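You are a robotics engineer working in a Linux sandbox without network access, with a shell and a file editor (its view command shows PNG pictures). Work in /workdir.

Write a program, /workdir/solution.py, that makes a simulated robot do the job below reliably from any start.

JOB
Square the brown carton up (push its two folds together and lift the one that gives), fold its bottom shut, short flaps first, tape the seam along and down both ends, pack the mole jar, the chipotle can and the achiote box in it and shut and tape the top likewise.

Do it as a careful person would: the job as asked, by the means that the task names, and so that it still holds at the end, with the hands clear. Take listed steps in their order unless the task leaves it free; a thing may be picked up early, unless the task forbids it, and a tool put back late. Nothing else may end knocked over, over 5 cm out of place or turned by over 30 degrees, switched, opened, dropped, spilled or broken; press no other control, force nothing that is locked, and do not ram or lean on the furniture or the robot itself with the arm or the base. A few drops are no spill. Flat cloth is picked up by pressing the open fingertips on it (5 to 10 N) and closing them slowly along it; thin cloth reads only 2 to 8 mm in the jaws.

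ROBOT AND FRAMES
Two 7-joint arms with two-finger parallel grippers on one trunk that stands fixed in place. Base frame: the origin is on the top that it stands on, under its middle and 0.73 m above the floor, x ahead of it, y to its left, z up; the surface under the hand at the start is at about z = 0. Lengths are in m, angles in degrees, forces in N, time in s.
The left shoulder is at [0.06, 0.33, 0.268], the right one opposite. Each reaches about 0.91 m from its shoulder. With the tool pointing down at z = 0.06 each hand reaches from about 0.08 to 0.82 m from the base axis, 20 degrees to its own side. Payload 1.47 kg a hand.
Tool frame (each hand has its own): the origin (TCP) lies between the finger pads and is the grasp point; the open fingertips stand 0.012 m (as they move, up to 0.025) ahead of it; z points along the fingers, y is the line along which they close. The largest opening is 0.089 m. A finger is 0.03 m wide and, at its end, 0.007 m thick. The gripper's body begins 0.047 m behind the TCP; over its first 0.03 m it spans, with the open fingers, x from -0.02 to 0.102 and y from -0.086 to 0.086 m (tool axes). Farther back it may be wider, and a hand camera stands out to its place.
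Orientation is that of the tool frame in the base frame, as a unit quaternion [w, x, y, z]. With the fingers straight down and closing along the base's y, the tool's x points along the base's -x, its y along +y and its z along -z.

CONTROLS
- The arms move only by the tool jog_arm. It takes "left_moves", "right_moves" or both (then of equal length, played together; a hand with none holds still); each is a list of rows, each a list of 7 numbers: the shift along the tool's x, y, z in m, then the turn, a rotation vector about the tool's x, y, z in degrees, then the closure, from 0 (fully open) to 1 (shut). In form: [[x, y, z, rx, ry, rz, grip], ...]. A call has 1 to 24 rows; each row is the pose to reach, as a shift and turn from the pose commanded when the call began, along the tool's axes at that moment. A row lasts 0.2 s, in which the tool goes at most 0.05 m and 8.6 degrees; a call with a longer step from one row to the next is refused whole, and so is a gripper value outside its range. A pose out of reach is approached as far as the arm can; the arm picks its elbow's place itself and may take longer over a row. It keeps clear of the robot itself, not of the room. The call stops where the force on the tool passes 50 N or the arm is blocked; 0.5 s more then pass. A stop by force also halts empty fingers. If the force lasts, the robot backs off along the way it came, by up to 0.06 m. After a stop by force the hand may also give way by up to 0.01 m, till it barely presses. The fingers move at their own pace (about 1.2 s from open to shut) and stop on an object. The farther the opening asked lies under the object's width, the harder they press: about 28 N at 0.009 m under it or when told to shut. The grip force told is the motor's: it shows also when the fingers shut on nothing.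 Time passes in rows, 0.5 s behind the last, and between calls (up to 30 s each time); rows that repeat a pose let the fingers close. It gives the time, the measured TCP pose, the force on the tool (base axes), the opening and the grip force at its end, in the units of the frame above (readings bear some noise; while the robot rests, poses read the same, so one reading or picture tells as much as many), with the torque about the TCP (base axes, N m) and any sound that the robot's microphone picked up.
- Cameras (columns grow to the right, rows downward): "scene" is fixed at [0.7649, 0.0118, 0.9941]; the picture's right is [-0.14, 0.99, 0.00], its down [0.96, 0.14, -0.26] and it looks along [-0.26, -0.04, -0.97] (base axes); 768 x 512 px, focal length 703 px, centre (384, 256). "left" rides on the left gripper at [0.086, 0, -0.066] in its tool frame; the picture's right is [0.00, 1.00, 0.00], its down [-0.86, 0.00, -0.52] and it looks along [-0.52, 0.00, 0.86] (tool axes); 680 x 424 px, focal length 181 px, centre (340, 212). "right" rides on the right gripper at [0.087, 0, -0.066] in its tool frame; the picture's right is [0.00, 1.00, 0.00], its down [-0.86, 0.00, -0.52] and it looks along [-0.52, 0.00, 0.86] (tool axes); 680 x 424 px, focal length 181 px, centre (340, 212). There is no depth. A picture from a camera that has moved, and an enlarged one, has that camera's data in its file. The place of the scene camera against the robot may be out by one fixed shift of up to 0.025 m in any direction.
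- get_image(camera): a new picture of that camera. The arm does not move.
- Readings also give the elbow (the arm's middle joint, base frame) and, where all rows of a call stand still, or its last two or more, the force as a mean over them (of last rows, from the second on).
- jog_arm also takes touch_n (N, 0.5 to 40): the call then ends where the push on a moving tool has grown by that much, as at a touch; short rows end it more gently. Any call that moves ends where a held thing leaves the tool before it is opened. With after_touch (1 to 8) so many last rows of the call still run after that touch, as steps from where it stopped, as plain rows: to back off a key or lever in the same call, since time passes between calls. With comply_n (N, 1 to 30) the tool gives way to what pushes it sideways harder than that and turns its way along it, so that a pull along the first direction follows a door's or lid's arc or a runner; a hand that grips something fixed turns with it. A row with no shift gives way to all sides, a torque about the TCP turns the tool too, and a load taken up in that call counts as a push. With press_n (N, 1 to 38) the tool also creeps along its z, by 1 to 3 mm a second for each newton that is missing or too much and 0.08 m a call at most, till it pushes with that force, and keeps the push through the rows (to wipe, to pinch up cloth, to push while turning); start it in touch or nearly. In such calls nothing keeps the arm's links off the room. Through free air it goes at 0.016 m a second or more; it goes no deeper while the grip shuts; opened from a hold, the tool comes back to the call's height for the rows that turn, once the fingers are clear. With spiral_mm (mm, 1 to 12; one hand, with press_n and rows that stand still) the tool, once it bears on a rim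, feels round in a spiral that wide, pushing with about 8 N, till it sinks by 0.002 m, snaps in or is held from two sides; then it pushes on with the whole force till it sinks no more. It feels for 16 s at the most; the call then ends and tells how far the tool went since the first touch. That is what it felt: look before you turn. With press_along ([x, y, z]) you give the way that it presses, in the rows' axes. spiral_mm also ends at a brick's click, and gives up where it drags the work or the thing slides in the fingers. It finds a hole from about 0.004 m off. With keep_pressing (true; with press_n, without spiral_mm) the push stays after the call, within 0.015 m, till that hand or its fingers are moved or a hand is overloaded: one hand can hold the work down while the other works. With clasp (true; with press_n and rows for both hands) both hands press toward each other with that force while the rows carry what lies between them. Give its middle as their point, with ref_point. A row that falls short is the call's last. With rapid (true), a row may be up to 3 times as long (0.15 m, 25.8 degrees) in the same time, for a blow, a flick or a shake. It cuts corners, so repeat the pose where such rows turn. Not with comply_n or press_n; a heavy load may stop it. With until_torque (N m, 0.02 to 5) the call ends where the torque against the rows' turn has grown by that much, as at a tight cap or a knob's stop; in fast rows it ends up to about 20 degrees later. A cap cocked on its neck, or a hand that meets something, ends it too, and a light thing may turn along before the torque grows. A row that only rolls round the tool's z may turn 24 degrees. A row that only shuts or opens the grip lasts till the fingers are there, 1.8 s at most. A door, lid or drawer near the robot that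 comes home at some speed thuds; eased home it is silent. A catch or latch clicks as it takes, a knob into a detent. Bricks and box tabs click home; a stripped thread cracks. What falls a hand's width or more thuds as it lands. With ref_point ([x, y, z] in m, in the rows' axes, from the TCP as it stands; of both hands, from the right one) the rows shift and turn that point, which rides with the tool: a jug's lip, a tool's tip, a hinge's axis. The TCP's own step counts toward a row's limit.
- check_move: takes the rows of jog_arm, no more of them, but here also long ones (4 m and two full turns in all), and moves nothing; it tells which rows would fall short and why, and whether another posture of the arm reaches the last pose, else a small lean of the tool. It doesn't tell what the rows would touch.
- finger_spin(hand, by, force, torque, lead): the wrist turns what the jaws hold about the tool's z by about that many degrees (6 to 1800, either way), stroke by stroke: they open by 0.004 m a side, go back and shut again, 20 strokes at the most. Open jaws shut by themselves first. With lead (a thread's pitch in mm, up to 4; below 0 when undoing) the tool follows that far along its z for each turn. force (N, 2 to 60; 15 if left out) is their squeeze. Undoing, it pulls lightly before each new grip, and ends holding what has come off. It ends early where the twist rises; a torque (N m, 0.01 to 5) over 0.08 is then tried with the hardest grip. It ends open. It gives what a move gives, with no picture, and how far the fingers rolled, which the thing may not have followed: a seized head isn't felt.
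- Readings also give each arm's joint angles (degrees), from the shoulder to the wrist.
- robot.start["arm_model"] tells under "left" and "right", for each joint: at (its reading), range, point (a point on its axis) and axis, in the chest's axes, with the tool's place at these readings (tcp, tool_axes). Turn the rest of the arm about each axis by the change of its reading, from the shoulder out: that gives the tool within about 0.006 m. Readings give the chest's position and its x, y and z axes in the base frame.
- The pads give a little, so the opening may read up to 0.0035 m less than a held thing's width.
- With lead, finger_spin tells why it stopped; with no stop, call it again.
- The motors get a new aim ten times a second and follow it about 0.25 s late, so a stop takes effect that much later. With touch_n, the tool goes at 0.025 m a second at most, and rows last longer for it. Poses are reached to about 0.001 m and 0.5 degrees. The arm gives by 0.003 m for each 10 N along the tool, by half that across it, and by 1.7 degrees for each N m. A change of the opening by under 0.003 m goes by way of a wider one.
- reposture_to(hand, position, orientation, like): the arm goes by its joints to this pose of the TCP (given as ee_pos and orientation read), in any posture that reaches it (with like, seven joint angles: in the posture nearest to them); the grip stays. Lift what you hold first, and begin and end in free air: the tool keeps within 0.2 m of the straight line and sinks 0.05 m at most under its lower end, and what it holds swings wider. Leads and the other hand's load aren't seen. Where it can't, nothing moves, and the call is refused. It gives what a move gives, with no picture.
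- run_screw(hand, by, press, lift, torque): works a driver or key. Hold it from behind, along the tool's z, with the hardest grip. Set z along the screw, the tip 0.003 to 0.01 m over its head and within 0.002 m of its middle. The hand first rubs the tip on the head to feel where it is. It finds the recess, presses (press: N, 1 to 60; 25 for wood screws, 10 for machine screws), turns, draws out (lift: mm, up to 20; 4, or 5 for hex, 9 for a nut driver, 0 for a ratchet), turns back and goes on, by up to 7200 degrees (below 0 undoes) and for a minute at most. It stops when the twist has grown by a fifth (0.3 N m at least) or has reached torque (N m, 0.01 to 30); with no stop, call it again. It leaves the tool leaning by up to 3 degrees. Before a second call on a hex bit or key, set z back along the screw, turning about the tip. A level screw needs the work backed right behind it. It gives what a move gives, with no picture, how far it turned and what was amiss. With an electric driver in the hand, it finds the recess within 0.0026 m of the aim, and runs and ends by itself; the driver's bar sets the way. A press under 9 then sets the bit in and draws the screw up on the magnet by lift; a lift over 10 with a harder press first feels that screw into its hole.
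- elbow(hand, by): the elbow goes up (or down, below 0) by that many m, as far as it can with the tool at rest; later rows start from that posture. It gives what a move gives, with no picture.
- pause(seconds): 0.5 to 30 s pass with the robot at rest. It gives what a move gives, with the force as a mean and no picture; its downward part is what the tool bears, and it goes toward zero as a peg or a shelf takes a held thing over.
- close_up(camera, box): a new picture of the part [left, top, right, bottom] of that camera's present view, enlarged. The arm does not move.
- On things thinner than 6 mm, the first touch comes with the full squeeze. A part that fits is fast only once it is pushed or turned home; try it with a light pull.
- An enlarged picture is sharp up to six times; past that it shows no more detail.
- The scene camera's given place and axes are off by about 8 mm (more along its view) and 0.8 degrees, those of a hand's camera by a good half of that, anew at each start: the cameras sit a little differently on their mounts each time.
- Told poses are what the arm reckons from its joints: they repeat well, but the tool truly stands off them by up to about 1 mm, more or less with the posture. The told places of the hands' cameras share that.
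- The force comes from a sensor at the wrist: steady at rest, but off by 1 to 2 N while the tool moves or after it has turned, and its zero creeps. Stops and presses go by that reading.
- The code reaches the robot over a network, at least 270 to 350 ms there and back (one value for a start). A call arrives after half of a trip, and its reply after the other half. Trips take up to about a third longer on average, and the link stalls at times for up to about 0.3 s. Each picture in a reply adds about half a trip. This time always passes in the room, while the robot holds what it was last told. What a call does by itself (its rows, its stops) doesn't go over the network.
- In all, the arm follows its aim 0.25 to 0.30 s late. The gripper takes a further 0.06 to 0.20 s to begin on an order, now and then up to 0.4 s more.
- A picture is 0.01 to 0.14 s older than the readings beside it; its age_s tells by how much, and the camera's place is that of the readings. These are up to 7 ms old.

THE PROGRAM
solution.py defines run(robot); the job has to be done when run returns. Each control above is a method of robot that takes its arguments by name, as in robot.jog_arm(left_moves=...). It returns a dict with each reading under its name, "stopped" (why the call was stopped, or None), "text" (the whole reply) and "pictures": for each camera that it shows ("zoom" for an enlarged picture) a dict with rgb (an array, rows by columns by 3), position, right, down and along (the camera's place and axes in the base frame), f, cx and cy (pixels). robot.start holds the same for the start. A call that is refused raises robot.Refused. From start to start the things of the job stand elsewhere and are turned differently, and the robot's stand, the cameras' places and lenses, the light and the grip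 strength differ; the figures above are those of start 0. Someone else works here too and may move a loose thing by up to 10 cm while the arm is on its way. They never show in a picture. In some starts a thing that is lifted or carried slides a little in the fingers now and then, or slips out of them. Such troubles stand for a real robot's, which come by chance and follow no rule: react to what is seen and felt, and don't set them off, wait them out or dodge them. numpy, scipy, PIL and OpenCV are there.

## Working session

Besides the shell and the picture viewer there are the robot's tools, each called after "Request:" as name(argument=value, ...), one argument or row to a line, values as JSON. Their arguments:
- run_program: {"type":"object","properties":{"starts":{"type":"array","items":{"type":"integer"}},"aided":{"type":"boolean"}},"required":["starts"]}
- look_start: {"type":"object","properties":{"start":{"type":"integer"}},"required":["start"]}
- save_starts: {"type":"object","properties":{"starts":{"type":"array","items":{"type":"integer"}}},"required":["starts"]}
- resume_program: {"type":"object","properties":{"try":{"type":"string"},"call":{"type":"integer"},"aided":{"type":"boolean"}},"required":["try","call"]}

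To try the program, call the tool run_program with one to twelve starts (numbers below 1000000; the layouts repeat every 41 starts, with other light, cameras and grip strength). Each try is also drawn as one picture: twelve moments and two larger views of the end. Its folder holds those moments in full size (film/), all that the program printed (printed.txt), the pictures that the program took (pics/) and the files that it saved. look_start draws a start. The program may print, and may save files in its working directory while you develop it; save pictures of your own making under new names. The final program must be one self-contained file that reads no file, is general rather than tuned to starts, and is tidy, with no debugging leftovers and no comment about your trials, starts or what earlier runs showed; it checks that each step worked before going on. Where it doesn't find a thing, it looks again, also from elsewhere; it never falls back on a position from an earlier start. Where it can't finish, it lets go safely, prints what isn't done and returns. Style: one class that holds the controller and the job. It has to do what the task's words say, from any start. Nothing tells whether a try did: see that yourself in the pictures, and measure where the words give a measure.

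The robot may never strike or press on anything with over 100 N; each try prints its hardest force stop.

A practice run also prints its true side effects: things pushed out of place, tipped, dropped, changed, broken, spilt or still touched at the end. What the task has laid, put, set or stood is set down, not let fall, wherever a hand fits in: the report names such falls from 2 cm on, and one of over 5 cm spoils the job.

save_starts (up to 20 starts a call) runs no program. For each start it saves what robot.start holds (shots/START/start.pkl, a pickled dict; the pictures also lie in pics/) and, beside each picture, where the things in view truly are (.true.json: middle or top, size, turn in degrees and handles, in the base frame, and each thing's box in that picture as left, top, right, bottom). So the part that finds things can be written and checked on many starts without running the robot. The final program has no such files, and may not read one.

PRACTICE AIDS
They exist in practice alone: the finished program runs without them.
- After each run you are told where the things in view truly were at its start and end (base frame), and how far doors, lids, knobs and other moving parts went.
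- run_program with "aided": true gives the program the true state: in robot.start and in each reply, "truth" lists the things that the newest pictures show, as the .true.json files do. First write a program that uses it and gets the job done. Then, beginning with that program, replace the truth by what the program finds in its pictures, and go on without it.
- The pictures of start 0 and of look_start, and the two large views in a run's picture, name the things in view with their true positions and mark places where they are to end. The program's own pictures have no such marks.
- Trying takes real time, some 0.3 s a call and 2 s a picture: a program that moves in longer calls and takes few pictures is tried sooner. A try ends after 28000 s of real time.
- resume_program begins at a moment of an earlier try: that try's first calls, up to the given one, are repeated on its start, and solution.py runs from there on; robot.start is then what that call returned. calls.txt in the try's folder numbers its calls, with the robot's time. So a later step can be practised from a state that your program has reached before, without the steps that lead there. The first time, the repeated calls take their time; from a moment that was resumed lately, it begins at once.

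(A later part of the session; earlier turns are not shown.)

Request:
run_program(
  starts=[34,35,36,37,39,40,2,16],
  aided=true,
)

```text
start 34: the program ran to its end; ended at 1241 s after 668 calls; force stops 0; side effects: none; picture: runs/056_start34/film.png
truly, at the start (base frame, m): mole jar middle [0.524, 0.332, 0.038], turned 68.0 degrees; brown carton inside top [0.677, -0.191, 0.089], turned 78.0 degrees; chipotle can middle [0.605, 0.282, 0.027], turned 50.0 degrees; achiote box middle [0.686, 0.232, 0.019], turned 62.0 degrees; carton leaflet middle [0.279, -0.008, 0.133], turned 86.0 degrees; brown carton left top flap middle [0.538, -0.196, 0.009], turned to 0.0 degrees (shut 90.0, open 0.0); brown carton front top flap middle [0.542, -0.161, 0.002], turned to 0.0 degrees (shut 90.0, open 0.0); aluminum tray middle [0.605, 0.282, 0.007], turned 58.0 degrees; brown carton left wall middle [0.626, -0.216, 0.009], turned to 2.0 degrees (shut 90.0, open 0.0); dial middle [0.46, 0.56, 0.218], turned to 0.0 degrees (shut 0.0, open 355.0); brown carton back top flap middle [0.578, 0.005, 0.012], turned to 0.0 degrees (shut 90.0, open 0.0); kitchen timer middle [0.46, 0.56, 0.187], turned 80.0 degrees; brown carton left bottom flap middle [0.714, -0.235, 0.009], turned to 0.0 degrees (shut 90.0, open 0.0); brown carton back wall middle [0.67, -0.015, 0.012], turned to 178.0 degrees (shut 90.0, open 0.0); brown carton front bottom flap middle [0.725, -0.201, 0.002], turned to 0.0 degrees (shut 90.0, open 0.0)
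truly, at the end (base frame, m): brown carton middle [0.5, -0.057, 0.052], turned 124.0 degrees; brown carton right top flap middle [0.527, 0.06, 0.098], turned to 91.1 degrees (shut 90.0, open 0.0); brown carton back top flap middle [0.604, 0.021, 0.103], turned to 90.2 degrees (shut 90.0, open 0.0); brown carton right wall middle [0.502, 0.095, 0.052], turned to 87.9 degrees (shut 90.0, open 0.0); brown carton front top flap middle [0.535, -0.033, 0.103], turned to 90.2 degrees (shut 90.0, open 0.0); brown carton back wall middle [0.64, 0.045, 0.052], turned to 92.1 degrees (shut 90.0, open 0.0); brown carton left top flap middle [0.613, -0.072, 0.099], turned to 90.6 degrees (shut 90.0, open 0.0); aluminum tray middle [0.605, 0.282, 0.007], turned 58.0 degrees; brown carton left wall middle [0.638, -0.107, 0.052], turned to 87.9 degrees (shut 90.0, open 0.0); red tape gun middle [0.636, -0.517, 0.029], turned 173.0 degrees; carton leaflet middle [0.279, -0.008, 0.133], turned 86.0 degrees
truly, parts that move: brown carton left top flap turns from 90 (shut) to 0 (open) degrees: 0 at the start, 0 to 149.4 on the way, 90.6 at the end; brown carton front top flap turns from 90 (shut) to 0 (open) degrees: 0 at the start, -0.5 to 90.2 on the way, 90.2 at the end; brown carton left wall turns from 90 (shut) to 0 (open) degrees: 2 at the start, 2 to 135.1 on the way, 87.9 at the end; dial turns from 0 (shut) to 355 (open) degrees: 0 at the start, 0 to 0 on the way, 0 at the end; brown carton back top flap turns from 90 (shut) to 0 (open) degrees: 0 at the start, -1.3 to 90.3 on the way, 90.2 at the end; brown carton left bottom flap turns from 90 (shut) to 0 (open) degrees: 0 at the start, 0 to 149.8 on the way, 89.7 at the end; brown carton back wall turns from 90 (shut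) to 0 (open) degrees: 178 at the start, 45 to 178 on the way, 92.1 at the end; brown carton front bottom flap turns from 90 (shut) to 0 (open) degrees: 0 at the start, 0 to 90.2 on the way, 90 at the end
last step 20

start 35: the program ran to its end; ended at 1225 s after 678 calls; force stops 0; side effects: none; picture: runs/056_start35/film.png
truly, at the start (base frame, m): mole jar middle [0.585, 0.2, 0.038], turned -119.0 degrees; brown carton inside top [0.589, -0.195, 0.089], turned 95.0 degrees; chipotle can middle [0.511, 0.26, 0.027], turned -137.0 degrees; achiote box middle [0.437, 0.32, 0.019], turned -125.0 degrees; brown carton left top flap middle [0.459, -0.242, 0.009], turned to 0.0 degrees (shut 90.0, open 0.0); brown carton front top flap middle [0.452, -0.207, 0.002], turned to 0.0 degrees (shut 90.0, open 0.0); brown carton left wall middle [0.548, -0.234, 0.009], turned to 2.0 degrees (shut 90.0, open 0.0); brown carton back top flap middle [0.437, -0.038, 0.012], turned to 0.0 degrees (shut 90.0, open 0.0); carton leaflet middle [0.196, -0.031, 0.133], turned 98.0 degrees; brown carton back wall middle [0.53, -0.03, 0.012], turned to 178.0 degrees (shut 90.0, open 0.0); brown carton left bottom flap middle [0.638, -0.226, 0.009], turned to 0.0 degrees (shut 90.0, open 0.0); brown carton front bottom flap middle [0.638, -0.191, 0.002], turned to 0.0 degrees (shut 90.0, open 0.0); aluminum tray middle [0.511, 0.26, 0.007], turned -129.0 degrees; red tape gun middle [0.498, -0.512, 0.029], turned 153.0 degrees; brown carton back bottom flap middle [0.623, -0.022, 0.012], turned to 0.0 degrees (shut 90.0, open 0.0); dial middle [0.36, 0.56, 0.218], turned to 0.0 degrees (shut 0.0, open 355.0)
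truly, at the end (base frame, m): brown carton middle [0.446, -0.113, 0.052], turned 125.0 degrees; brown carton right top flap middle [0.472, 0.005, 0.099], turned to 90.0 degrees (shut 90.0, open 0.0); brown carton back top flap middle [0.549, -0.033, 0.103], turned to 90.1 degrees (shut 90.0, open 0.0); brown carton right wall middle [0.446, 0.039, 0.052], turned to 87.8 degrees (shut 90.0, open 0.0); brown carton left top flap middle [0.559, -0.126, 0.098], turned to 91.1 degrees (shut 90.0, open 0.0); brown carton front top flap middle [0.481, -0.088, 0.103], turned to 90.2 degrees (shut 90.0, open 0.0); brown carton left wall middle [0.585, -0.161, 0.052], turned to 87.8 degrees (shut 90.0, open 0.0); brown carton back wall middle [0.585, -0.009, 0.052], turned to 92.2 degrees (shut 90.0, open 0.0); aluminum tray middle [0.511, 0.26, 0.007], turned -129.0 degrees; red tape gun middle [0.505, -0.526, 0.029], turned 155.0 degrees; carton leaflet middle [0.196, -0.031, 0.133], turned 98.0 degrees
truly, parts that move: brown carton left top flap turns from 90 (shut) to 0 (open) degrees: 0 at the start, 0 to 149.8 on the way, 91.1 at the end; brown carton front top flap turns from 90 (shut) to 0 (open) degrees: 0 at the start, -0.4 to 90.3 on the way, 90.2 at the end; brown carton left wall turns from 90 (shut) to 0 (open) degrees: 2 at the start, 2 to 135.1 on the way, 87.8 at the end; brown carton back top flap turns from 90 (shut) to 0 (open) degrees: 0 at the start, -1.1 to 90.3 on the way, 90.1 at the end; brown carton back wall turns from 90 (shut) to 0 (open) degrees: 178 at the start, 45 to 178 on the way, 92.2 at the end; brown carton left bottom flap turns from 90 (shut) to 0 (open) degrees: 0 at the start, 0 to 149.8 on the way, 89.7 at the end; brown carton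 front bottom flap turns from 90 (shut) to 0 (open) degrees: 0 at the start, 0 to 90.2 on the way, 90 at the end; brown carton back bottom flap turns from 90 (shut) to 0 (open) degrees: 0 at the start, 0 to 90.3 on the way, 90 at the end
last step 20

start 36: the program ran to its end; ended at 1300 s after 697 calls; force stops 0; side effects: none; picture: runs/056_start36/film.png
truly, at the start (base frame, m): mole jar middle [0.601, 0.331, 0.038], turned -77.0 degrees; brown carton inside top [0.627, -0.167, 0.089], turned 78.0 degrees; chipotle can middle [0.506, 0.326, 0.027], turned -95.0 degrees; achiote box middle [0.412, 0.322, 0.019], turned -83.0 degrees; carton leaflet middle [0.322, 0.012, 0.133], turned 89.0 degrees; red tape gun middle [0.586, -0.429, 0.029], turned -175.0 degrees; brown carton left top flap middle [0.488, -0.172, 0.009], turned to 0.0 degrees (shut 90.0, open 0.0); aluminum tray middle [0.506, 0.326, 0.007], turned -87.0 degrees; brown carton back top flap middle [0.528, 0.029, 0.012], turned to 0.0 degrees (shut 90.0, open 0.0); brown carton left wall middle [0.576, -0.192, 0.009], turned to 2.0 degrees (shut 90.0, open 0.0); brown carton front top flap middle [0.492, -0.137, 0.002], turned to 0.0 degrees (shut 90.0, open 0.0); brown carton left bottom flap middle [0.664, -0.211, 0.009], turned to 0.0 degrees (shut 90.0, open 0.0); brown carton back wall middle [0.619, 0.009, 0.012], turned to 178.0 degrees (shut 90.0, open 0.0); brown carton front bottom flap middle [0.675, -0.177, 0.002], turned to 0.0 degrees (shut 90.0, open 0.0); kitchen timer middle [0.41, 0.61, 0.187], turned 80.0 degrees
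truly, at the end (base frame, m): brown carton middle [0.562, -0.069, 0.052], turned 115.0 degrees; brown carton right top flap middle [0.607, 0.043, 0.099], turned to 90.1 degrees (shut 90.0, open 0.0); brown carton right wall middle [0.588, 0.081, 0.052], turned to 87.9 degrees (shut 90.0, open 0.0); brown carton back top flap middle [0.678, -0.008, 0.103], turned to 90.1 degrees (shut 90.0, open 0.0); brown carton front top flap middle [0.601, -0.05, 0.103], turned to 90.3 degrees (shut 90.0, open 0.0); red tape gun middle [0.587, -0.429, 0.029], turned -172.0 degrees; brown carton left top flap middle [0.671, -0.101, 0.098], turned to 91.2 degrees (shut 90.0, open 0.0); brown carton back wall middle [0.717, 0.01, 0.052], turned to 92.1 degrees (shut 90.0, open 0.0); brown carton left wall middle [0.691, -0.14, 0.052], turned to 87.9 degrees (shut 90.0, open 0.0); aluminum tray middle [0.506, 0.326, 0.007], turned -87.0 degrees; carton leaflet middle [0.322, 0.012, 0.133], turned 89.0 degrees
truly, parts that move: brown carton left top flap turns from 90 (shut) to 0 (open) degrees: 0 at the start, 0 to 150 on the way, 91.2 at the end; brown carton back top flap turns from 90 (shut) to 0 (open) degrees: 0 at the start, -1.9 to 90.3 on the way, 90.1 at the end; brown carton left wall turns from 90 (shut) to 0 (open) degrees: 2 at the start, 2 to 135.1 on the way, 87.9 at the end; brown carton front top flap turns from 90 (shut) to 0 (open) degrees: 0 at the start, 0 to 90.3 on the way, 90.3 at the end; brown carton left bottom flap turns from 90 (shut) to 0 (open) degrees: 0 at the start, 0 to 148.2 on the way, 89.7 at the end; brown carton back wall turns from 90 (shut) to 0 (open) degrees: 178 at the start, 45 to 178 on the way, 92.1 at the end; brown carton front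 bottom flap turns from 90 (shut) to 0 (open) degrees: 0 at the start, 0 to 90.2 on the way, 90 at the end; brown carton back bottom flap turns from 90 (shut) to 0 (open) degrees: 0 at the start, 0 to 90.3 on the way, 90 at the end
[1] call 18: the fingers have missed the folds (raise_walls)
last step 20

start 37: the program ran to its end; ended at 1237 s after 673 calls; force stops 0; side effects: none; picture: runs/056_start37/film.png
truly, at the start (base frame, m): mole jar middle [0.394, 0.298, 0.038], turned 113.0 degrees; brown carton inside top [0.567, -0.114, 0.089], turned 107.0 degrees; chipotle can middle [0.486, 0.32, 0.027], turned 95.0 degrees; achiote box middle [0.579, 0.341, 0.019], turned 107.0 degrees; carton leaflet middle [0.207, -0.028, 0.133], turned 93.0 degrees; brown carton back top flap middle [0.384, 0.006, 0.012], turned to 0.0 degrees (shut 90.0, open 0.0); brown carton front top flap middle [0.435, -0.156, 0.002], turned to 0.0 degrees (shut 90.0, open 0.0); brown carton left top flap middle [0.449, -0.188, 0.009], turned to 0.0 degrees (shut 90.0, open 0.0); brown carton back wall middle [0.474, 0.035, 0.012], turned to 178.0 degrees (shut 90.0, open 0.0); brown carton left wall middle [0.535, -0.161, 0.009], turned to 2.0 degrees (shut 90.0, open 0.0); brown carton back bottom flap middle [0.563, 0.063, 0.012], turned to 0.0 degrees (shut 90.0, open 0.0); brown carton front bottom flap middle [0.614, -0.1, 0.002], turned to 0.0 degrees (shut 90.0, open 0.0); brown carton left bottom flap middle [0.621, -0.134, 0.009], turned to 0.0 degrees (shut 90.0, open 0.0); aluminum tray middle [0.486, 0.32, 0.007], turned 103.0 degrees; dial middle [0.36, 0.56, 0.218], turned to 0.0 degrees (shut 0.0, open 355.0); kitchen timer middle [0.36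, 0.56, 0.187], turned 80.0 degrees
truly, at the end (base frame, m): brown carton middle [0.467, -0.04, 0.052], turned 115.0 degrees; brown carton right top flap middle [0.513, 0.071, 0.099], turned to 90.5 degrees (shut 90.0, open 0.0); brown carton back top flap middle [0.583, 0.019, 0.103], turned to 90.1 degrees (shut 90.0, open 0.0); brown carton right wall middle [0.494, 0.11, 0.052], turned to 88.2 degrees (shut 90.0, open 0.0); brown carton front top flap middle [0.506, -0.022, 0.103], turned to 90.3 degrees (shut 90.0, open 0.0); brown carton back wall middle [0.622, 0.037, 0.052], turned to 91.8 degrees (shut 90.0, open 0.0); brown carton left top flap middle [0.576, -0.073, 0.098], turned to 91.4 degrees (shut 90.0, open 0.0); red tape gun middle [0.503, -0.51, 0.029], turned 176.0 degrees; brown carton left wall middle [0.595, -0.112, 0.052], turned to 88.2 degrees (shut 90.0, open 0.0); aluminum tray middle [0.486, 0.32, 0.007], turned 103.0 degrees; carton leaflet middle [0.207, -0.028, 0.133], turned 93.0 degrees; dial middle [0.36, 0.56, 0.218], turned to 0.0 degrees (shut 0.0, open 355.0); kitchen timer middle [0.36, 0.56, 0.187], turned 80.0 degrees
truly, parts that move: brown carton back top flap turns from 90 (shut) to 0 (open) degrees: 0 at the start, -2 to 90.3 on the way, 90.1 at the end; brown carton front top flap turns from 90 (shut) to 0 (open) degrees: 0 at the start, -0.6 to 90.3 on the way, 90.3 at the end; brown carton left top flap turns from 90 (shut) to 0 (open) degrees: 0 at the start, 0 to 150.2 on the way, 91.4 at the end; brown carton back wall turns from 90 (shut) to 0 (open) degrees: 178 at the start, 45 to 178 on the way, 91.8 at the end; brown carton left wall turns from 90 (shut) to 0 (open) degrees: 2 at the start, 2 to 135.1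 on the way, 88.2 at the end; brown carton back bottom flap turns from 90 (shut) to 0 (open) degrees: 0 at the start, 0 to 90.3 on the way, 90 at the end; brown carton front bottom flap turns from 90 (shut) to 0 (open) degrees: 0 at the start, 0 to 90 on the way, 90 at the end; brown carton left bottom flap turns from 90 (shut) to 0 (open) degrees: 0 at the start, 0 to 148.7 on the way, 89.7 at the end
last step 20

start 39: the program ran to its end; ended at 1221 s after 682 calls; force stops 0; side effects: none; picture: runs/056_start39/film.png
truly, at the start (base frame, m): mole jar middle [0.687, 0.279, 0.038], turned -56.0 degrees; brown carton inside top [0.701, -0.127, 0.089], turned 118.0 degrees; chipotle can middle [0.599, 0.241, 0.027], turned -74.0 degrees; achiote box middle [0.512, 0.203, 0.019], turned -62.0 degrees; dial middle [0.46, 0.56, 0.218], turned to 0.0 degrees (shut 0.0, open 355.0); kitchen timer middle [0.46, 0.56, 0.187], turned 80.0 degrees; white plate middle [0.435, 0.8, 0.18], turned 90.0 degrees; kitchen scale tare button middle [0.282, 0.631, 0.189], slid to -0.0 (shut 0.0, open 0.002); carton leaflet middle [0.258, -0.118, 0.133], turned 99.0 degrees; kitchen scale middle [0.2, 0.57, 0.179], turned 94.0 degrees; brown carton back top flap middle [0.498, -0.043, 0.012], turned to 0.0 degrees (shut 90.0, open 0.0); brown carton right top flap middle [0.485, -0.011, 0.005], turned to -0.0 degrees (shut 90.0, open 0.0); brown carton front top flap middle [0.579, -0.193, 0.002], turned to 0.0 degrees (shut 90.0, open 0.0); brown carton left top flap middle [0.599, -0.222, 0.009], turned to 0.0 degrees (shut 90.0, open 0.0); brown carton back wall middle [0.581, 0.001, 0.012], turned to 178.0 degrees (shut 90.0, open 0.0); brown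 carton right wall middle [0.564, 0.032, 0.005], turned to 2.0 degrees (shut 90.0, open 0.0)
truly, at the end (base frame, m): brown carton middle [0.511, -0.094, 0.052], turned 116.0 degrees; brown carton right top flap middle [0.554, 0.018, 0.099], turned to 90.7 degrees (shut 90.0, open 0.0); brown carton right wall middle [0.534, 0.056, 0.052], turned to 88.2 degrees (shut 90.0, open 0.0); brown carton back top flap middle [0.625, -0.032, 0.103], turned to 90.3 degrees (shut 90.0, open 0.0); brown carton left top flap middle [0.621, -0.124, 0.099], turned to 90.1 degrees (shut 90.0, open 0.0); brown carton front top flap middle [0.549, -0.075, 0.103], turned to 90.2 degrees (shut 90.0, open 0.0); brown carton left wall middle [0.641, -0.163, 0.052], turned to 88.2 degrees (shut 90.0, open 0.0); aluminum tray middle [0.599, 0.241, 0.007], turned -66.0 degrees; red tape gun middle [0.635, -0.473, 0.029], turned 175.0 degrees; brown carton back wall middle [0.664, -0.013, 0.052], turned to 91.8 degrees (shut 90.0, open 0.0); carton leaflet middle [0.258, -0.118, 0.133], turned 99.0 degrees; dial middle [0.46, 0.56, 0.218], turned to 0.0 degrees (shut 0.0, open 355.0); kitchen timer middle [0.46, 0.56, 0.187], turned 80.0 degrees
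truly, parts that move: dial turns from 0 (shut) to 355 (open) degrees: 0 at the start, 0 to 0 on the way, 0 at the end; kitchen scale tare button slides from 0 (shut) to 2 (open) mm: -0 at the start, -0 to -0 on the way, -0 at the end; brown carton back top flap turns from 90 (shut) to 0 (open) degrees: 0 at the start, -2.1 to 90.3 on the way, 90.3 at the end; brown carton right top flap turns from 90 (shut) to 0 (open) degrees: -0 at the start, -0 to 149.1 on the way, 90.7 at the end; brown carton front top flap turns from 90 (shut) to 0 (open) degrees: 0 at the start, -0.5 to 90.3 on the way, 90.2 at the end; brown carton left top flap turns from 90 (shut) to 0 (open) degrees: 0 at the start, 0 to 148.5 on the way, 90.1 at the end; brown carton back wall turns from 90 (shut) to 0 (open) degrees: 178 at the start, 45 to 178 on the way, 91.8 at the end; brown carton right wall turns from 90 (shut) to 0 (open) degrees: 2 at the start, 2 to 135.1 on the way, 88.2 at the end
last step 20

start 40: the program ran to its end; ended at 1211 s after 645 calls; force stops 0; side effects: none; picture: runs/056_start40/film.png
truly, at the start (base frame, m): mole jar middle [0.632, 0.378, 0.038], turned -62.0 degrees; brown carton inside top [0.575, -0.16, 0.089], turned 90.0 degrees; chipotle can middle [0.542, 0.348, 0.027], turned -80.0 degrees; achiote box middle [0.452, 0.318, 0.019], turned -68.0 degrees; brown carton left top flap middle [0.44, -0.195, 0.009], turned to 0.0 degrees (shut 90.0, open 0.0); brown carton front top flap middle [0.436, -0.16, 0.002], turned to 0.0 degrees (shut 90.0, open 0.0); brown carton left wall middle [0.53, -0.195, 0.009], turned to 2.0 degrees (shut 90.0, open 0.0); carton leaflet middle [0.22, -0.075, 0.133], turned 90.0 degrees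; brown carton back top flap middle [0.436, 0.01, 0.012], turned to 0.0 degrees (shut 90.0, open 0.0); brown carton left bottom flap middle [0.62, -0.195, 0.009], turned to 0.0 degrees (shut 90.0, open 0.0); red tape gun middle [0.511, -0.415, 0.029], turned -180.0 degrees; brown carton front bottom flap middle [0.624, -0.16, 0.002], turned to 0.0 degrees (shut 90.0, open 0.0); brown carton back wall middle [0.53, 0.01, 0.012], turned to 178.0 degrees (shut 90.0, open 0.0); brown carton back bottom flap middle [0.624, 0.01, 0.012], turned to 0.0 degrees (shut 90.0, open 0.0); aluminum tray middle [0.542, 0.348, 0.007], turned -72.0 degrees
truly, at the end (base frame, m): brown carton middle [0.456, -0.009, 0.052], turned 115.0 degrees; brown carton right top flap middle [0.501, 0.102, 0.098], turned to 91.0 degrees (shut 90.0, open 0.0); brown carton back top flap middle [0.572, 0.052, 0.103], turned to 90.1 degrees (shut 90.0, open 0.0); brown carton front top flap middle [0.495, 0.01, 0.103], turned to 90.2 degrees (shut 90.0, open 0.0); brown carton right wall middle [0.482, 0.141, 0.052], turned to 88.0 degrees (shut 90.0, open 0.0); brown carton back wall middle [0.611, 0.07, 0.052], turned to 92.0 degrees (shut 90.0, open 0.0); brown carton left top flap middle [0.566, -0.041, 0.099], turned to 90.9 degrees (shut 90.0, open 0.0); red tape gun middle [0.507, -0.422, 0.029], turned -178.0 degrees; brown carton left wall middle [0.585, -0.08, 0.052], turned to 88.0 degrees (shut 90.0, open 0.0); aluminum tray middle [0.542, 0.348, 0.007], turned -72.0 degrees; carton leaflet middle [0.22, -0.075, 0.133], turned 90.0 degrees
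truly, parts that move: brown carton left top flap turns from 90 (shut) to 0 (open) degrees: 0 at the start, 0 to 149.6 on the way, 90.9 at the end; brown carton front top flap turns from 90 (shut) to 0 (open) degrees: 0 at the start, -0.4 to 90.3 on the way, 90.2 at the end; brown carton left wall turns from 90 (shut) to 0 (open) degrees: 2 at the start, 2 to 135.1 on the way, 88 at the end; brown carton back top flap turns from 90 (shut) to 0 (open) degrees: 0 at the start, -1.2 to 90.3 on the way, 90.1 at the end; brown carton left bottom flap turns from 90 (shut) to 0 (open) degrees: 0 at the start, 0 to 149.2 on the way, 89.7 at the end; brown carton front bottom flap turns from 90 (shut) to 0 (open) degrees: 0 at the start, 0 to 90.2 on the way, 90 at the end; brown carton back wall turns from 90 (shut) to 0 (open) degrees: 178 at the start, 45 to 178 on the way, 92 at the end; brown carton back bottom flap turns from 90 (shut) to 0 (open) degrees: 0 at the start, 0 to 90.3 on the way, 90 at the end
last step 20

start 2: the program ran to its end; ended at 1248 s after 652 calls; force stops 0; side effects: none; picture: runs/056_start2/film.png
truly, at the start (base frame, m): brown carton middle [0.541, -0.18, 0.002], turned 93.0 degrees; mole jar middle [0.406, 0.332, 0.038], turned 85.0 degrees; brown carton inside top [0.585, -0.178, 0.089], turned 93.0 degrees; chipotle can middle [0.498, 0.308, 0.027], turned 67.0 degrees; achiote box middle [0.589, 0.283, 0.019], turned 79.0 degrees; carton leaflet middle [0.239, -0.087, 0.133], turned 85.0 degrees; brown carton back top flap middle [0.439, -0.015, 0.012], turned to 0.0 degrees (shut 90.0, open 0.0); brown carton left top flap middle [0.453, -0.219, 0.009], turned to 0.0 degrees (shut 90.0, open 0.0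); brown carton front top flap middle [0.447, -0.185, 0.002], turned to 0.0 degrees (shut 90.0, open 0.0); brown carton back wall middle [0.533, -0.01, 0.012], turned to 178.0 degrees (shut 90.0, open 0.0); aluminum tray middle [0.498, 0.308, 0.007], turned 75.0 degrees; brown carton left wall middle [0.543, -0.215, 0.009], turned to 2.0 degrees (shut 90.0, open 0.0); brown carton back bottom flap middle [0.626, -0.006, 0.012], turned to 0.0 degrees (shut 90.0, open 0.0); brown carton left bottom flap middle [0.632, -0.211, 0.009], turned to 0.0 degrees (shut 90.0, open 0.0); brown carton front bottom flap middle [0.635, -0.175, 0.002], turned to 0.0 degrees (shut 90.0, open 0.0)
truly, at the end (base frame, m): brown carton middle [0.488, -0.08, 0.052], turned 116.0 degrees; brown carton right top flap middle [0.53, 0.032, 0.098], turned to 91.4 degrees (shut 90.0, open 0.0); brown carton right wall middle [0.51, 0.07, 0.052], turned to 87.8 degrees (shut 90.0, open 0.0); brown carton back top flap middle [0.602, -0.017, 0.103], turned to 90.0 degrees (shut 90.0, open 0.0); brown carton front top flap middle [0.526, -0.061, 0.103], turned to 90.2 degrees (shut 90.0, open 0.0); brown carton left top flap middle [0.598, -0.11, 0.099], turned to 90.0 degrees (shut 90.0, open 0.0); red tape gun middle [0.534, -0.455, 0.029], turned -180.0 degrees; brown carton left wall middle [0.619, -0.148, 0.052], turned to 87.8 degrees (shut 90.0, open 0.0); brown carton back wall middle [0.64, 0.003, 0.052], turned to 92.2 degrees (shut 90.0, open 0.0); aluminum tray middle [0.498, 0.308, 0.007], turned 75.0 degrees; carton leaflet middle [0.239, -0.087, 0.133], turned 85.0 degrees
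truly, parts that move: brown carton back top flap turns from 90 (shut) to 0 (open) degrees: 0 at the start, -1.2 to 90.3 on the way, 90 at the end; brown carton left top flap turns from 90 (shut) to 0 (open) degrees: 0 at the start, 0 to 147.9 on the way, 90 at the end; brown carton front top flap turns from 90 (shut) to 0 (open) degrees: 0 at the start, -0.1 to 90.2 on the way, 90.2 at the end; brown carton back wall turns from 90 (shut) to 0 (open) degrees: 178 at the start, 45 to 178 on the way, 92.2 at the end; brown carton left wall turns from 90 (shut) to 0 (open) degrees: 2 at the start, 2 to 135.1 on the way, 87.8 at the end; brown carton back bottom flap turns from 90 (shut) to 0 (open) degrees: 0 at the start, 0 to 90.3 on the way, 90 at the end; brown carton left bottom flap turns from 90 (shut) to 0 (open) degrees: 0 at the start, 0 to 148.5 on the way, 89.7 at the end; brown carton front bottom flap turns from 90 (shut) to 0 (open) degrees: 0 at the start, 0 to 90.1 on the way, 90 at the end
last step 20

start 16: the program ran to its end; ended at 1309 s after 703 calls; force stops 0; side effects: none; picture: runs/056_start16/film.png
truly, at the start (base frame, m): mole jar middle [0.7, 0.314, 0.038], turned -69.0 degrees; brown carton inside top [0.633, -0.122, 0.089], turned 83.0 degrees; chipotle can middle [0.607, 0.297, 0.027], turned -87.0 degrees; achiote box middle [0.513, 0.279, 0.019], turned -75.0 degrees; kitchen scale tare button middle [0.282, 0.631, 0.189], slid to -0.0 (shut 0.0, open 0.002); dial middle [0.46, 0.56, 0.218], turned to 0.0 degrees (shut 0.0, open 355.0); kitchen timer middle [0.46, 0.56, 0.187], turned 80.0 degrees; kitchen scale middle [0.2, 0.57, 0.179], turned 94.0 degrees; white plate middle [0.435, 0.8, 0.18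], turned 90.0 degrees; carton leaflet middle [0.265, 0.002, 0.133], turned 76.0 degrees; brown carton left top flap middle [0.495, -0.141, 0.009], turned to 0.0 degrees (shut 90.0, open 0.0); brown carton front top flap middle [0.496, -0.106, 0.002], turned to 0.0 degrees (shut 90.0, open 0.0); brown carton left wall middle [0.585, -0.152, 0.009], turned to 2.0 degrees (shut 90.0, open 0.0); brown carton back top flap middle [0.516, 0.063, 0.012], turned to 0.0 degrees (shut 90.0, open 0.0); brown carton right top flap middle [0.524, 0.098, 0.005], turned to -0.0 degrees (shut 90.0, open 0.0); brown carton back wall middle [0.609, 0.052, 0.012], turned to 178.0 degrees (shut 90.0, open 0.0)
truly, at the end (base frame, m): brown carton middle [0.489, -0.038, 0.052], turned 116.0 degrees; brown carton right top flap middle [0.532, 0.074, 0.098], turned to 91.1 degrees (shut 90.0, open 0.0); brown carton back top flap middle [0.604, 0.024, 0.103], turned to 90.1 degrees (shut 90.0, open 0.0); brown carton right wall middle [0.512, 0.112, 0.052], turned to 88.1 degrees (shut 90.0, open 0.0); brown carton front top flap middle [0.528, -0.019, 0.103], turned to 90.3 degrees (shut 90.0, open 0.0); red tape gun middle [0.61, -0.404, 0.029], turned -174.0 degrees; brown carton back wall middle [0.643, 0.043, 0.052], turned to 91.9 degrees (shut 90.0, open 0.0); brown carton left top flap middle [0.599, -0.069, 0.099], turned to 90.7 degrees (shut 90.0, open 0.0); brown carton left wall middle [0.62, -0.107, 0.052], turned to 88.1 degrees (shut 90.0, open 0.0); aluminum tray middle [0.607, 0.297, 0.007], turned -79.0 degrees; carton leaflet middle [0.265, 0.002, 0.133], turned 76.0 degrees; dial middle [0.46, 0.56, 0.218], turned to 0.0 degrees (shut 0.0, open 355.0); kitchen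 timer middle [0.46, 0.56, 0.187], turned 80.0 degrees
truly, parts that move: kitchen scale tare button slides from 0 (shut) to 2 (open) mm: -0 at the start, -0 to -0 on the way, -0 at the end; dial turns from 0 (shut) to 355 (open) degrees: 0 at the start, 0 to 0 on the way, 0 at the end; brown carton left top flap turns from 90 (shut) to 0 (open) degrees: 0 at the start, 0 to 149.1 on the way, 90.7 at the end; brown carton front top flap turns from 90 (shut) to 0 (open) degrees: 0 at the start, -0.4 to 90.3 on the way, 90.3 at the end; brown carton left wall turns from 90 (shut) to 0 (open) degrees: 2 at the start, 2 to 135.1 on the way, 88.1 at the end; brown carton back top flap turns from 90 (shut) to 0 (open) degrees: 0 at the start, -1.1 to 90.3 on the way, 90.1 at the end; brown carton right top flap turns from 90 (shut) to 0 (open) degrees: -0 at the start, -0 to 150.1 on the way, 91.1 at the end; brown carton back wall turns from 90 (shut) to 0 (open) degrees: 178 at the start, 45 to 178 on the way, 91.9 at the end
[19] call 644: the tape gun has slipped from the fingers (take_gun>shift>go>move>settle>move>check_held)
last step 20
```

```bash
cd /workdir; python3 dev/rolls.py 056 | awk '{print $4,$5}' | tr '\n' ' '; grep -h "^wall" runs/056*/out.txt | awk '{printf "%.1f ", $2*1000}'; echo; grep -h "^handle" runs/056*/out.txt | awk '{printf "%s ", $2}'; echo; sed -n 1,32p runs/056_start36/out.txt
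```

```text
4.6(1) 4.6(2) 4.5(1) 4.7(2) 4.2(2) 5.3(3) 5.2(2) 5.2(3) 4.1(1) 4.9(2) 4.2(1) 5.2(2) 4.4(3) 4.8(4) 4.5(2) 4.6(3) 4.8(1) 4.8(2) 4.2(1) 4.9(2) 4.6(2) 4.5(3) 4.8(2) 4.4(3) 4.7(1) 4.8(2) 4.9(1) 4.4(2) 4.4(2) 4.8(3) 4.6(2) 4.4(3) 3.8(1) 5.3(2) 4.1(1) 4.9(2) 4.2(2) 5.1(3) 4.5(2) 4.8(3) 4.1(1) 4.3(2) 4.1(1) 4.2(2) 4.4(2) 4.5(3) 4.7(2) 4.0(3) 4.6(1) 4.5(2) 4.3(1) 4.8(2) 4.4(2) 5.0(3) 4.9(2) 5.1(3) 4.5(1) 4.1(2) 4.2(2) 4.7(3) 4.7(2) 4.2(3) 4.9(2) 5.1(3) 1.4 -1.7 0.8 -0.1 1.4 1.3 3.1 3.4 2.0 2.4 2.0 1.3 2.8 1.2 2.4 0.5 2.2 -2.4 1.3 1.6 4.7 2.5 1.5 3.6 -1.0 -1.4 -0.5 -1.8 0.8 -0.9 0.3 1.3 
-0.7 -0.4 -0.3 -0.2 -1.4 -0.4 0.5 -0.9 0.2 -0.1 -0.1 -0.5 -0.7 -0.5 -0.6 -0.3 -0.4 -0.4 -0.3 -0.4 3.1 3.9 -0.5 0.0 -0.3 0.3 -0.2 -0.2 -1.1 -0.7 4.7 2.4 
== 0 find the things call 0 t=0
 see carton 0.601 -0.071 78 q0.91 
 see leaflet 0.417 0.018 -0 q0.25 
 see carton 0.600 -0.070 78 q0.94 err -1 5 -0.3
 see carton 0.603 -0.072 78 q-2.55 err 2 2 -0.0
 see leaflet 0.421 0.011 -0 q0.24 
 see gun 0.676 -0.402 186 q0.74 err -1 1 1.4
 see box 0.410 0.325 97 q0.84 err -2 3 -0.2
 see can 0.507 0.328 97 q0.68 err 1 2 0.0
 see jar 0.601 0.332 1 q0.70 err 0 1 0.0
 see tray 0.506 0.324 182 q0.34 
== 1 square the carton call 8 t=16
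room 0.00886322187357718
 see carton 0.603 -0.073 78 q0.97 err 1 1 0.5
Trying to square the carton: the fingers have missed the folds.
TROUBLE 18 raise_walls
 see carton 0.603 -0.072 78 86.0 q0.93 err 2 4 -0.2
room 0.00886322187357718
 see carton 0.603 -0.076 78 q0.97 err 2 1 -0.1
  pushed 6.7  F [ 3.5 23.4  1.5] [ -6.3 -24.7   5.7]
  up 90.2  F [0.5 1.3 1.1] [ 0.2 -1.2 -0.9]
  press 93.1  F [0.1 1.7 6.3] [ 0.3 -1.3 -1.2]
  bent 135.1  F [-3.5  9.1 32. ] [ 0.2 -0.1  0.1]
halt in row 6 (left hand): the held thing left the tool; the commanded pose is now the measured o
  back 92.0  F [0.7 0.  5. ] [ 0.1 -0.3  0.1]
 see carton 0.580 -0.029 94 -1.0 q0.94 err 0 2 -0.1
== 2 stand it bottom up call 51 t=104
 see carton 0.579 -0.030 95 -0.0 q0.94 err -1 1 1.2
clasp [(0, 20), (10, 20)] 10.5
  carried 9.9 90.8  F [-2.7 11.2  0.8] [ 0.7 -9.   2.1]
 see carton 0.582 -0.028 95 q0.87 err 3 2 -0.4
== 3 set the carton straight to shut its bottom call 70 t=135
```

Request:
run_program(
  starts=[17,38],
  aided=true,
)

```text
start 17: the program ran to its end; ended at 43 s after 24 calls; force stops 0; side effects: none; picture: runs/057_start17/film.png
truly, at the start (base frame, m): mole jar middle [0.292, 0.611, 0.038], turned -29.0 degrees; brown carton inside top [0.543, 0.254, 0.089], turned 156.0 degrees; chipotle can middle [0.232, 0.537, 0.027], turned -47.0 degrees; achiote box middle [0.171, 0.464, 0.019], turned -35.0 degrees; dial middle [-0.141, 0.651, 0.218], turned to 0.0 degrees (shut 0.0, open 355.0); kitchen timer middle [-0.141, 0.651, 0.187], turned 125.0 degrees; brown carton left top flap middle [0.52, 0.117, 0.009], turned to 0.0 degrees (shut 90.0, open 0.0); brown carton front top flap middle [0.487, 0.128, 0.002], turned to 0.0 degrees (shut 90.0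, open 0.0); carton leaflet middle [0.195, 0.039, 0.133], turned 137.0 degrees; red tape gun middle [0.701, 0.025, 0.029], turned -130.0 degrees; brown carton left wall middle [0.557, 0.199, 0.009], turned to 2.0 degrees (shut 90.0, open 0.0); aluminum tray middle [0.232, 0.537, 0.007], turned -39.0 degrees; left drawer middle [-0.152, 0.902, 0.024], slid to 0.0 (shut 0.0, open 0.38); brown carton back top flap middle [0.332, 0.198, 0.012], turned to 0.0 degrees (shut 90.0, open 0.0); white plate middle [-0.329, 0.803, 0.18], turned 135.0 degrees; brown carton right top flap middle [0.301, 0.216, 0.005], turned to -0.0 degrees (shut 90.0, open 0.0)
truly, at the end (base frame, m): brown carton middle [0.525, 0.214, 0.002], turned 156.0 degrees; mole jar middle [0.292, 0.611, 0.038], turned -29.0 degrees; brown carton inside top [0.543, 0.254, 0.089], turned 156.0 degrees; chipotle can middle [0.232, 0.537, 0.027], turned -47.0 degrees; achiote box middle [0.171, 0.464, 0.019], turned -35.0 degrees; brown carton left wall middle [0.557, 0.199, 0.009], turned to 2.0 degrees (shut 90.0, open 0.0); brown carton left bottom flap middle [0.594, 0.281, 0.009], turned to 0.0 degrees (shut 90.0, open 0.0); brown carton front bottom flap middle [0.564, 0.299, 0.002], turned to 0.0 degrees (shut 90.0, open 0.0); brown carton back wall middle [0.37, 0.283, 0.012], turned to 178.0 degrees (shut 90.0, open 0.0); brown carton back bottom flap middle [0.409, 0.369, 0.012], turned to 0.0 degrees (shut 90.0, open 0.0); brown carton left top flap middle [0.52, 0.117, 0.009], turned to 0.0 degrees (shut 90.0, open 0.0); brown carton front top flap middle [0.487, 0.128, 0.002], turned to 0.0 degrees (shut 90.0, open 0.0); brown carton back top flap middle [0.332, 0.198, 0.012], turned to 0.0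 degrees (shut 90.0, open 0.0); brown carton right top flap middle [0.301, 0.216, 0.005], turned to -0.0 degrees (shut 90.0, open 0.0)
truly, parts that move: dial turns from 0 (shut) to 355 (open) degrees: 0 at the start, 0 to 0 on the way, 0 at the end; brown carton left top flap turns from 90 (shut) to 0 (open) degrees: 0 at the start, 0 to 0 on the way, 0 at the end; brown carton front top flap turns from 90 (shut) to 0 (open) degrees: 0 at the start, 0 to 0 on the way, 0 at the end; brown carton left wall turns from 90 (shut) to 0 (open) degrees: 2 at the start, 2 to 2 on the way, 2 at the end; left drawer slides from 0 (shut) to 380 (open) mm: 0 at the start, 0 to 0 on the way, 0 at the end; brown carton back top flap turns from 90 (shut) to 0 (open) degrees: 0 at the start, 0 to 0 on the way, 0 at the end; brown carton right top flap turns from 90 (shut) to 0 (open) degrees: -0 at the start, -0 to -0 on the way, -0 at the end; kitchen scale tare button slides from 0 (shut) to 2 (open) mm: -0 at the start, -0 to -0 on the way, -0 at the end
[1] call 9: the right arm has no room to work (raise_walls>approach>reach)
[1] call 12: the right arm has no room to work (raise_walls>approach>reach)
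[1] call 15: the right arm has no room to work (raise_walls>approach>reach)
[1] call 18: the right arm has no room to work (raise_walls>approach>reach)
[1] call 21: the left arm has no room to work (raise_walls>approach>reach)
last step 1

start 38: the program ran to its end; ended at 68 s after 47 calls; force stops 0; side effects: none; picture: runs/057_start38/film.png
truly, at the start (base frame, m): mole jar middle [0.375, 0.198, 0.038], turned 141.0 degrees; brown carton inside top [0.659, -0.213, 0.089], turned 81.0 degrees; chipotle can middle [0.447, 0.26, 0.027], turned 123.0 degrees; achiote box middle [0.519, 0.322, 0.019], turned 135.0 degrees; carton leaflet middle [0.4, -0.097, 0.083], turned 148.0 degrees; brown carton left top flap middle [0.52, -0.227, 0.008], turned to 0.4 degrees (shut 90.0, open 0.0); brown carton front top flap middle [0.522, -0.191, 0.002], turned to -0.0 degrees (shut 90.0, open 0.0); aluminum tray middle [0.447, 0.26, 0.007], turned 131.0 degrees; brown carton back top flap middle [0.548, -0.023, 0.011], turned to 0.4 degrees (shut 90.0, open 0.0); brown carton left wall middle [0.609, -0.241, 0.009], turned to 2.0 degrees (shut 90.0, open 0.0); brown carton back wall middle [0.641, -0.038, 0.012], turned to 178.0 degrees (shut 90.0, open 0.0); brown carton left bottom flap middle [0.698, -0.255, 0.009], turned to 0.0 degrees (shut 90.0, open 0.0); brown carton front bottom flap middle [0.707, -0.22, 0.002], turned to 0.0 degrees (shut 90.0, open 0.0); brown carton right bottom flap middle [0.735, -0.017, 0.005], turned to 0.0 degrees (shut 90.0, open 0.0); red tape gun middle [0.621, -0.495, 0.029], turned 166.0 degrees; brown carton back bottom flap middle [0.734, -0.053, 0.012], turned to 0.0 degrees (shut 90.0, open 0.0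)
truly, at the end (base frame, m): mole jar middle [0.375, 0.198, 0.038], turned 141.0 degrees; brown carton inside top [0.659, -0.213, 0.089], turned 81.0 degrees; chipotle can middle [0.447, 0.26, 0.027], turned 123.0 degrees; achiote box middle [0.519, 0.322, 0.019], turned 135.0 degrees; dial middle [0.46, 0.56, 0.218], turned to 0.0 degrees (shut 0.0, open 355.0); red tape gun middle [0.621, -0.495, 0.029], turned 166.0 degrees; kitchen timer middle [0.46, 0.56, 0.187], turned 80.0 degrees; aluminum tray middle [0.447, 0.26, 0.007], turned 131.0 degrees; brown carton left wall middle [0.609, -0.241, 0.009], turned to 2.0 degrees (shut 90.0, open 0.0); brown carton left top flap middle [0.52, -0.227, 0.008], turned to 0.4 degrees (shut 90.0, open 0.0); brown carton left bottom flap middle [0.698, -0.255, 0.009], turned to 0.0 degrees (shut 90.0, open 0.0); carton leaflet middle [0.4, -0.097, 0.083], turned 148.0 degrees; brown carton front top flap middle [0.522, -0.191, 0.002], turned to -0.0 degrees (shut 90.0, open 0.0); brown carton front bottom flap middle [0.707, -0.22, 0.002], turned to 0.0 degrees (shut 90.0, open 0.0)
truly, parts that move: brown carton left top flap turns from 90 (shut) to 0 (open) degrees: 0.4 at the start, 0.4 to 0.4 on the way, 0.4 at the end; brown carton front top flap turns from 90 (shut) to 0 (open) degrees: -0 at the start, -0 to -0 on the way, -0 at the end; brown carton back top flap turns from 90 (shut) to 0 (open) degrees: 0.4 at the start, 0.4 to 0.4 on the way, 0.4 at the end; brown carton left wall turns from 90 (shut) to 0 (open) degrees: 2 at the start, 2 to 2 on the way, 2 at the end; brown carton back wall turns from 90 (shut) to 0 (open) degrees: 178 at the start, 178 to 178 on the way, 178 at the end; brown carton left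 bottom flap turns from 90 (shut) to 0 (open) degrees: 0 at the start, 0 to 0 on the way, 0 at the end; brown carton front bottom flap turns from 90 (shut) to 0 (open) degrees: 0 at the start, 0 to 0 on the way, 0 at the end; brown carton right bottom flap turns from 90 (shut) to 0 (open) degrees: 0 at the start, 0 to 0 on the way, 0 at the end
[0] call 8: the leaflet is not to be seen ()
[0] call 17: the flat carton is not to be seen ()
[0] call 26: the flat carton is not to be seen ()
[0] call 35: the flat carton is not to be seen ()
[0] call 44: the flat carton is not to be seen ()
last step 0
```

```bash
cd /workdir; ls runs | tail -3; cp -r src src_058 && python3 build.py final && cp solution.py final_058.py && grep -n "DEV\|self.show\|self.report\|explain" solution.py; wc -l solution.py; python3 -c "
import random
s=random.SystemRandom().sample(range(100,1000000),10); print(s,[x%41 for x in s])"
```

```text
056_start40
057_start17
057_start38
1663 solution.py
[602173, 885152, 428364, 853532, 345292, 910395, 712047, 886928, 847760, 933758] [6, 3, 37, 35, 31, 31, 0, 16, 3, 24]
```

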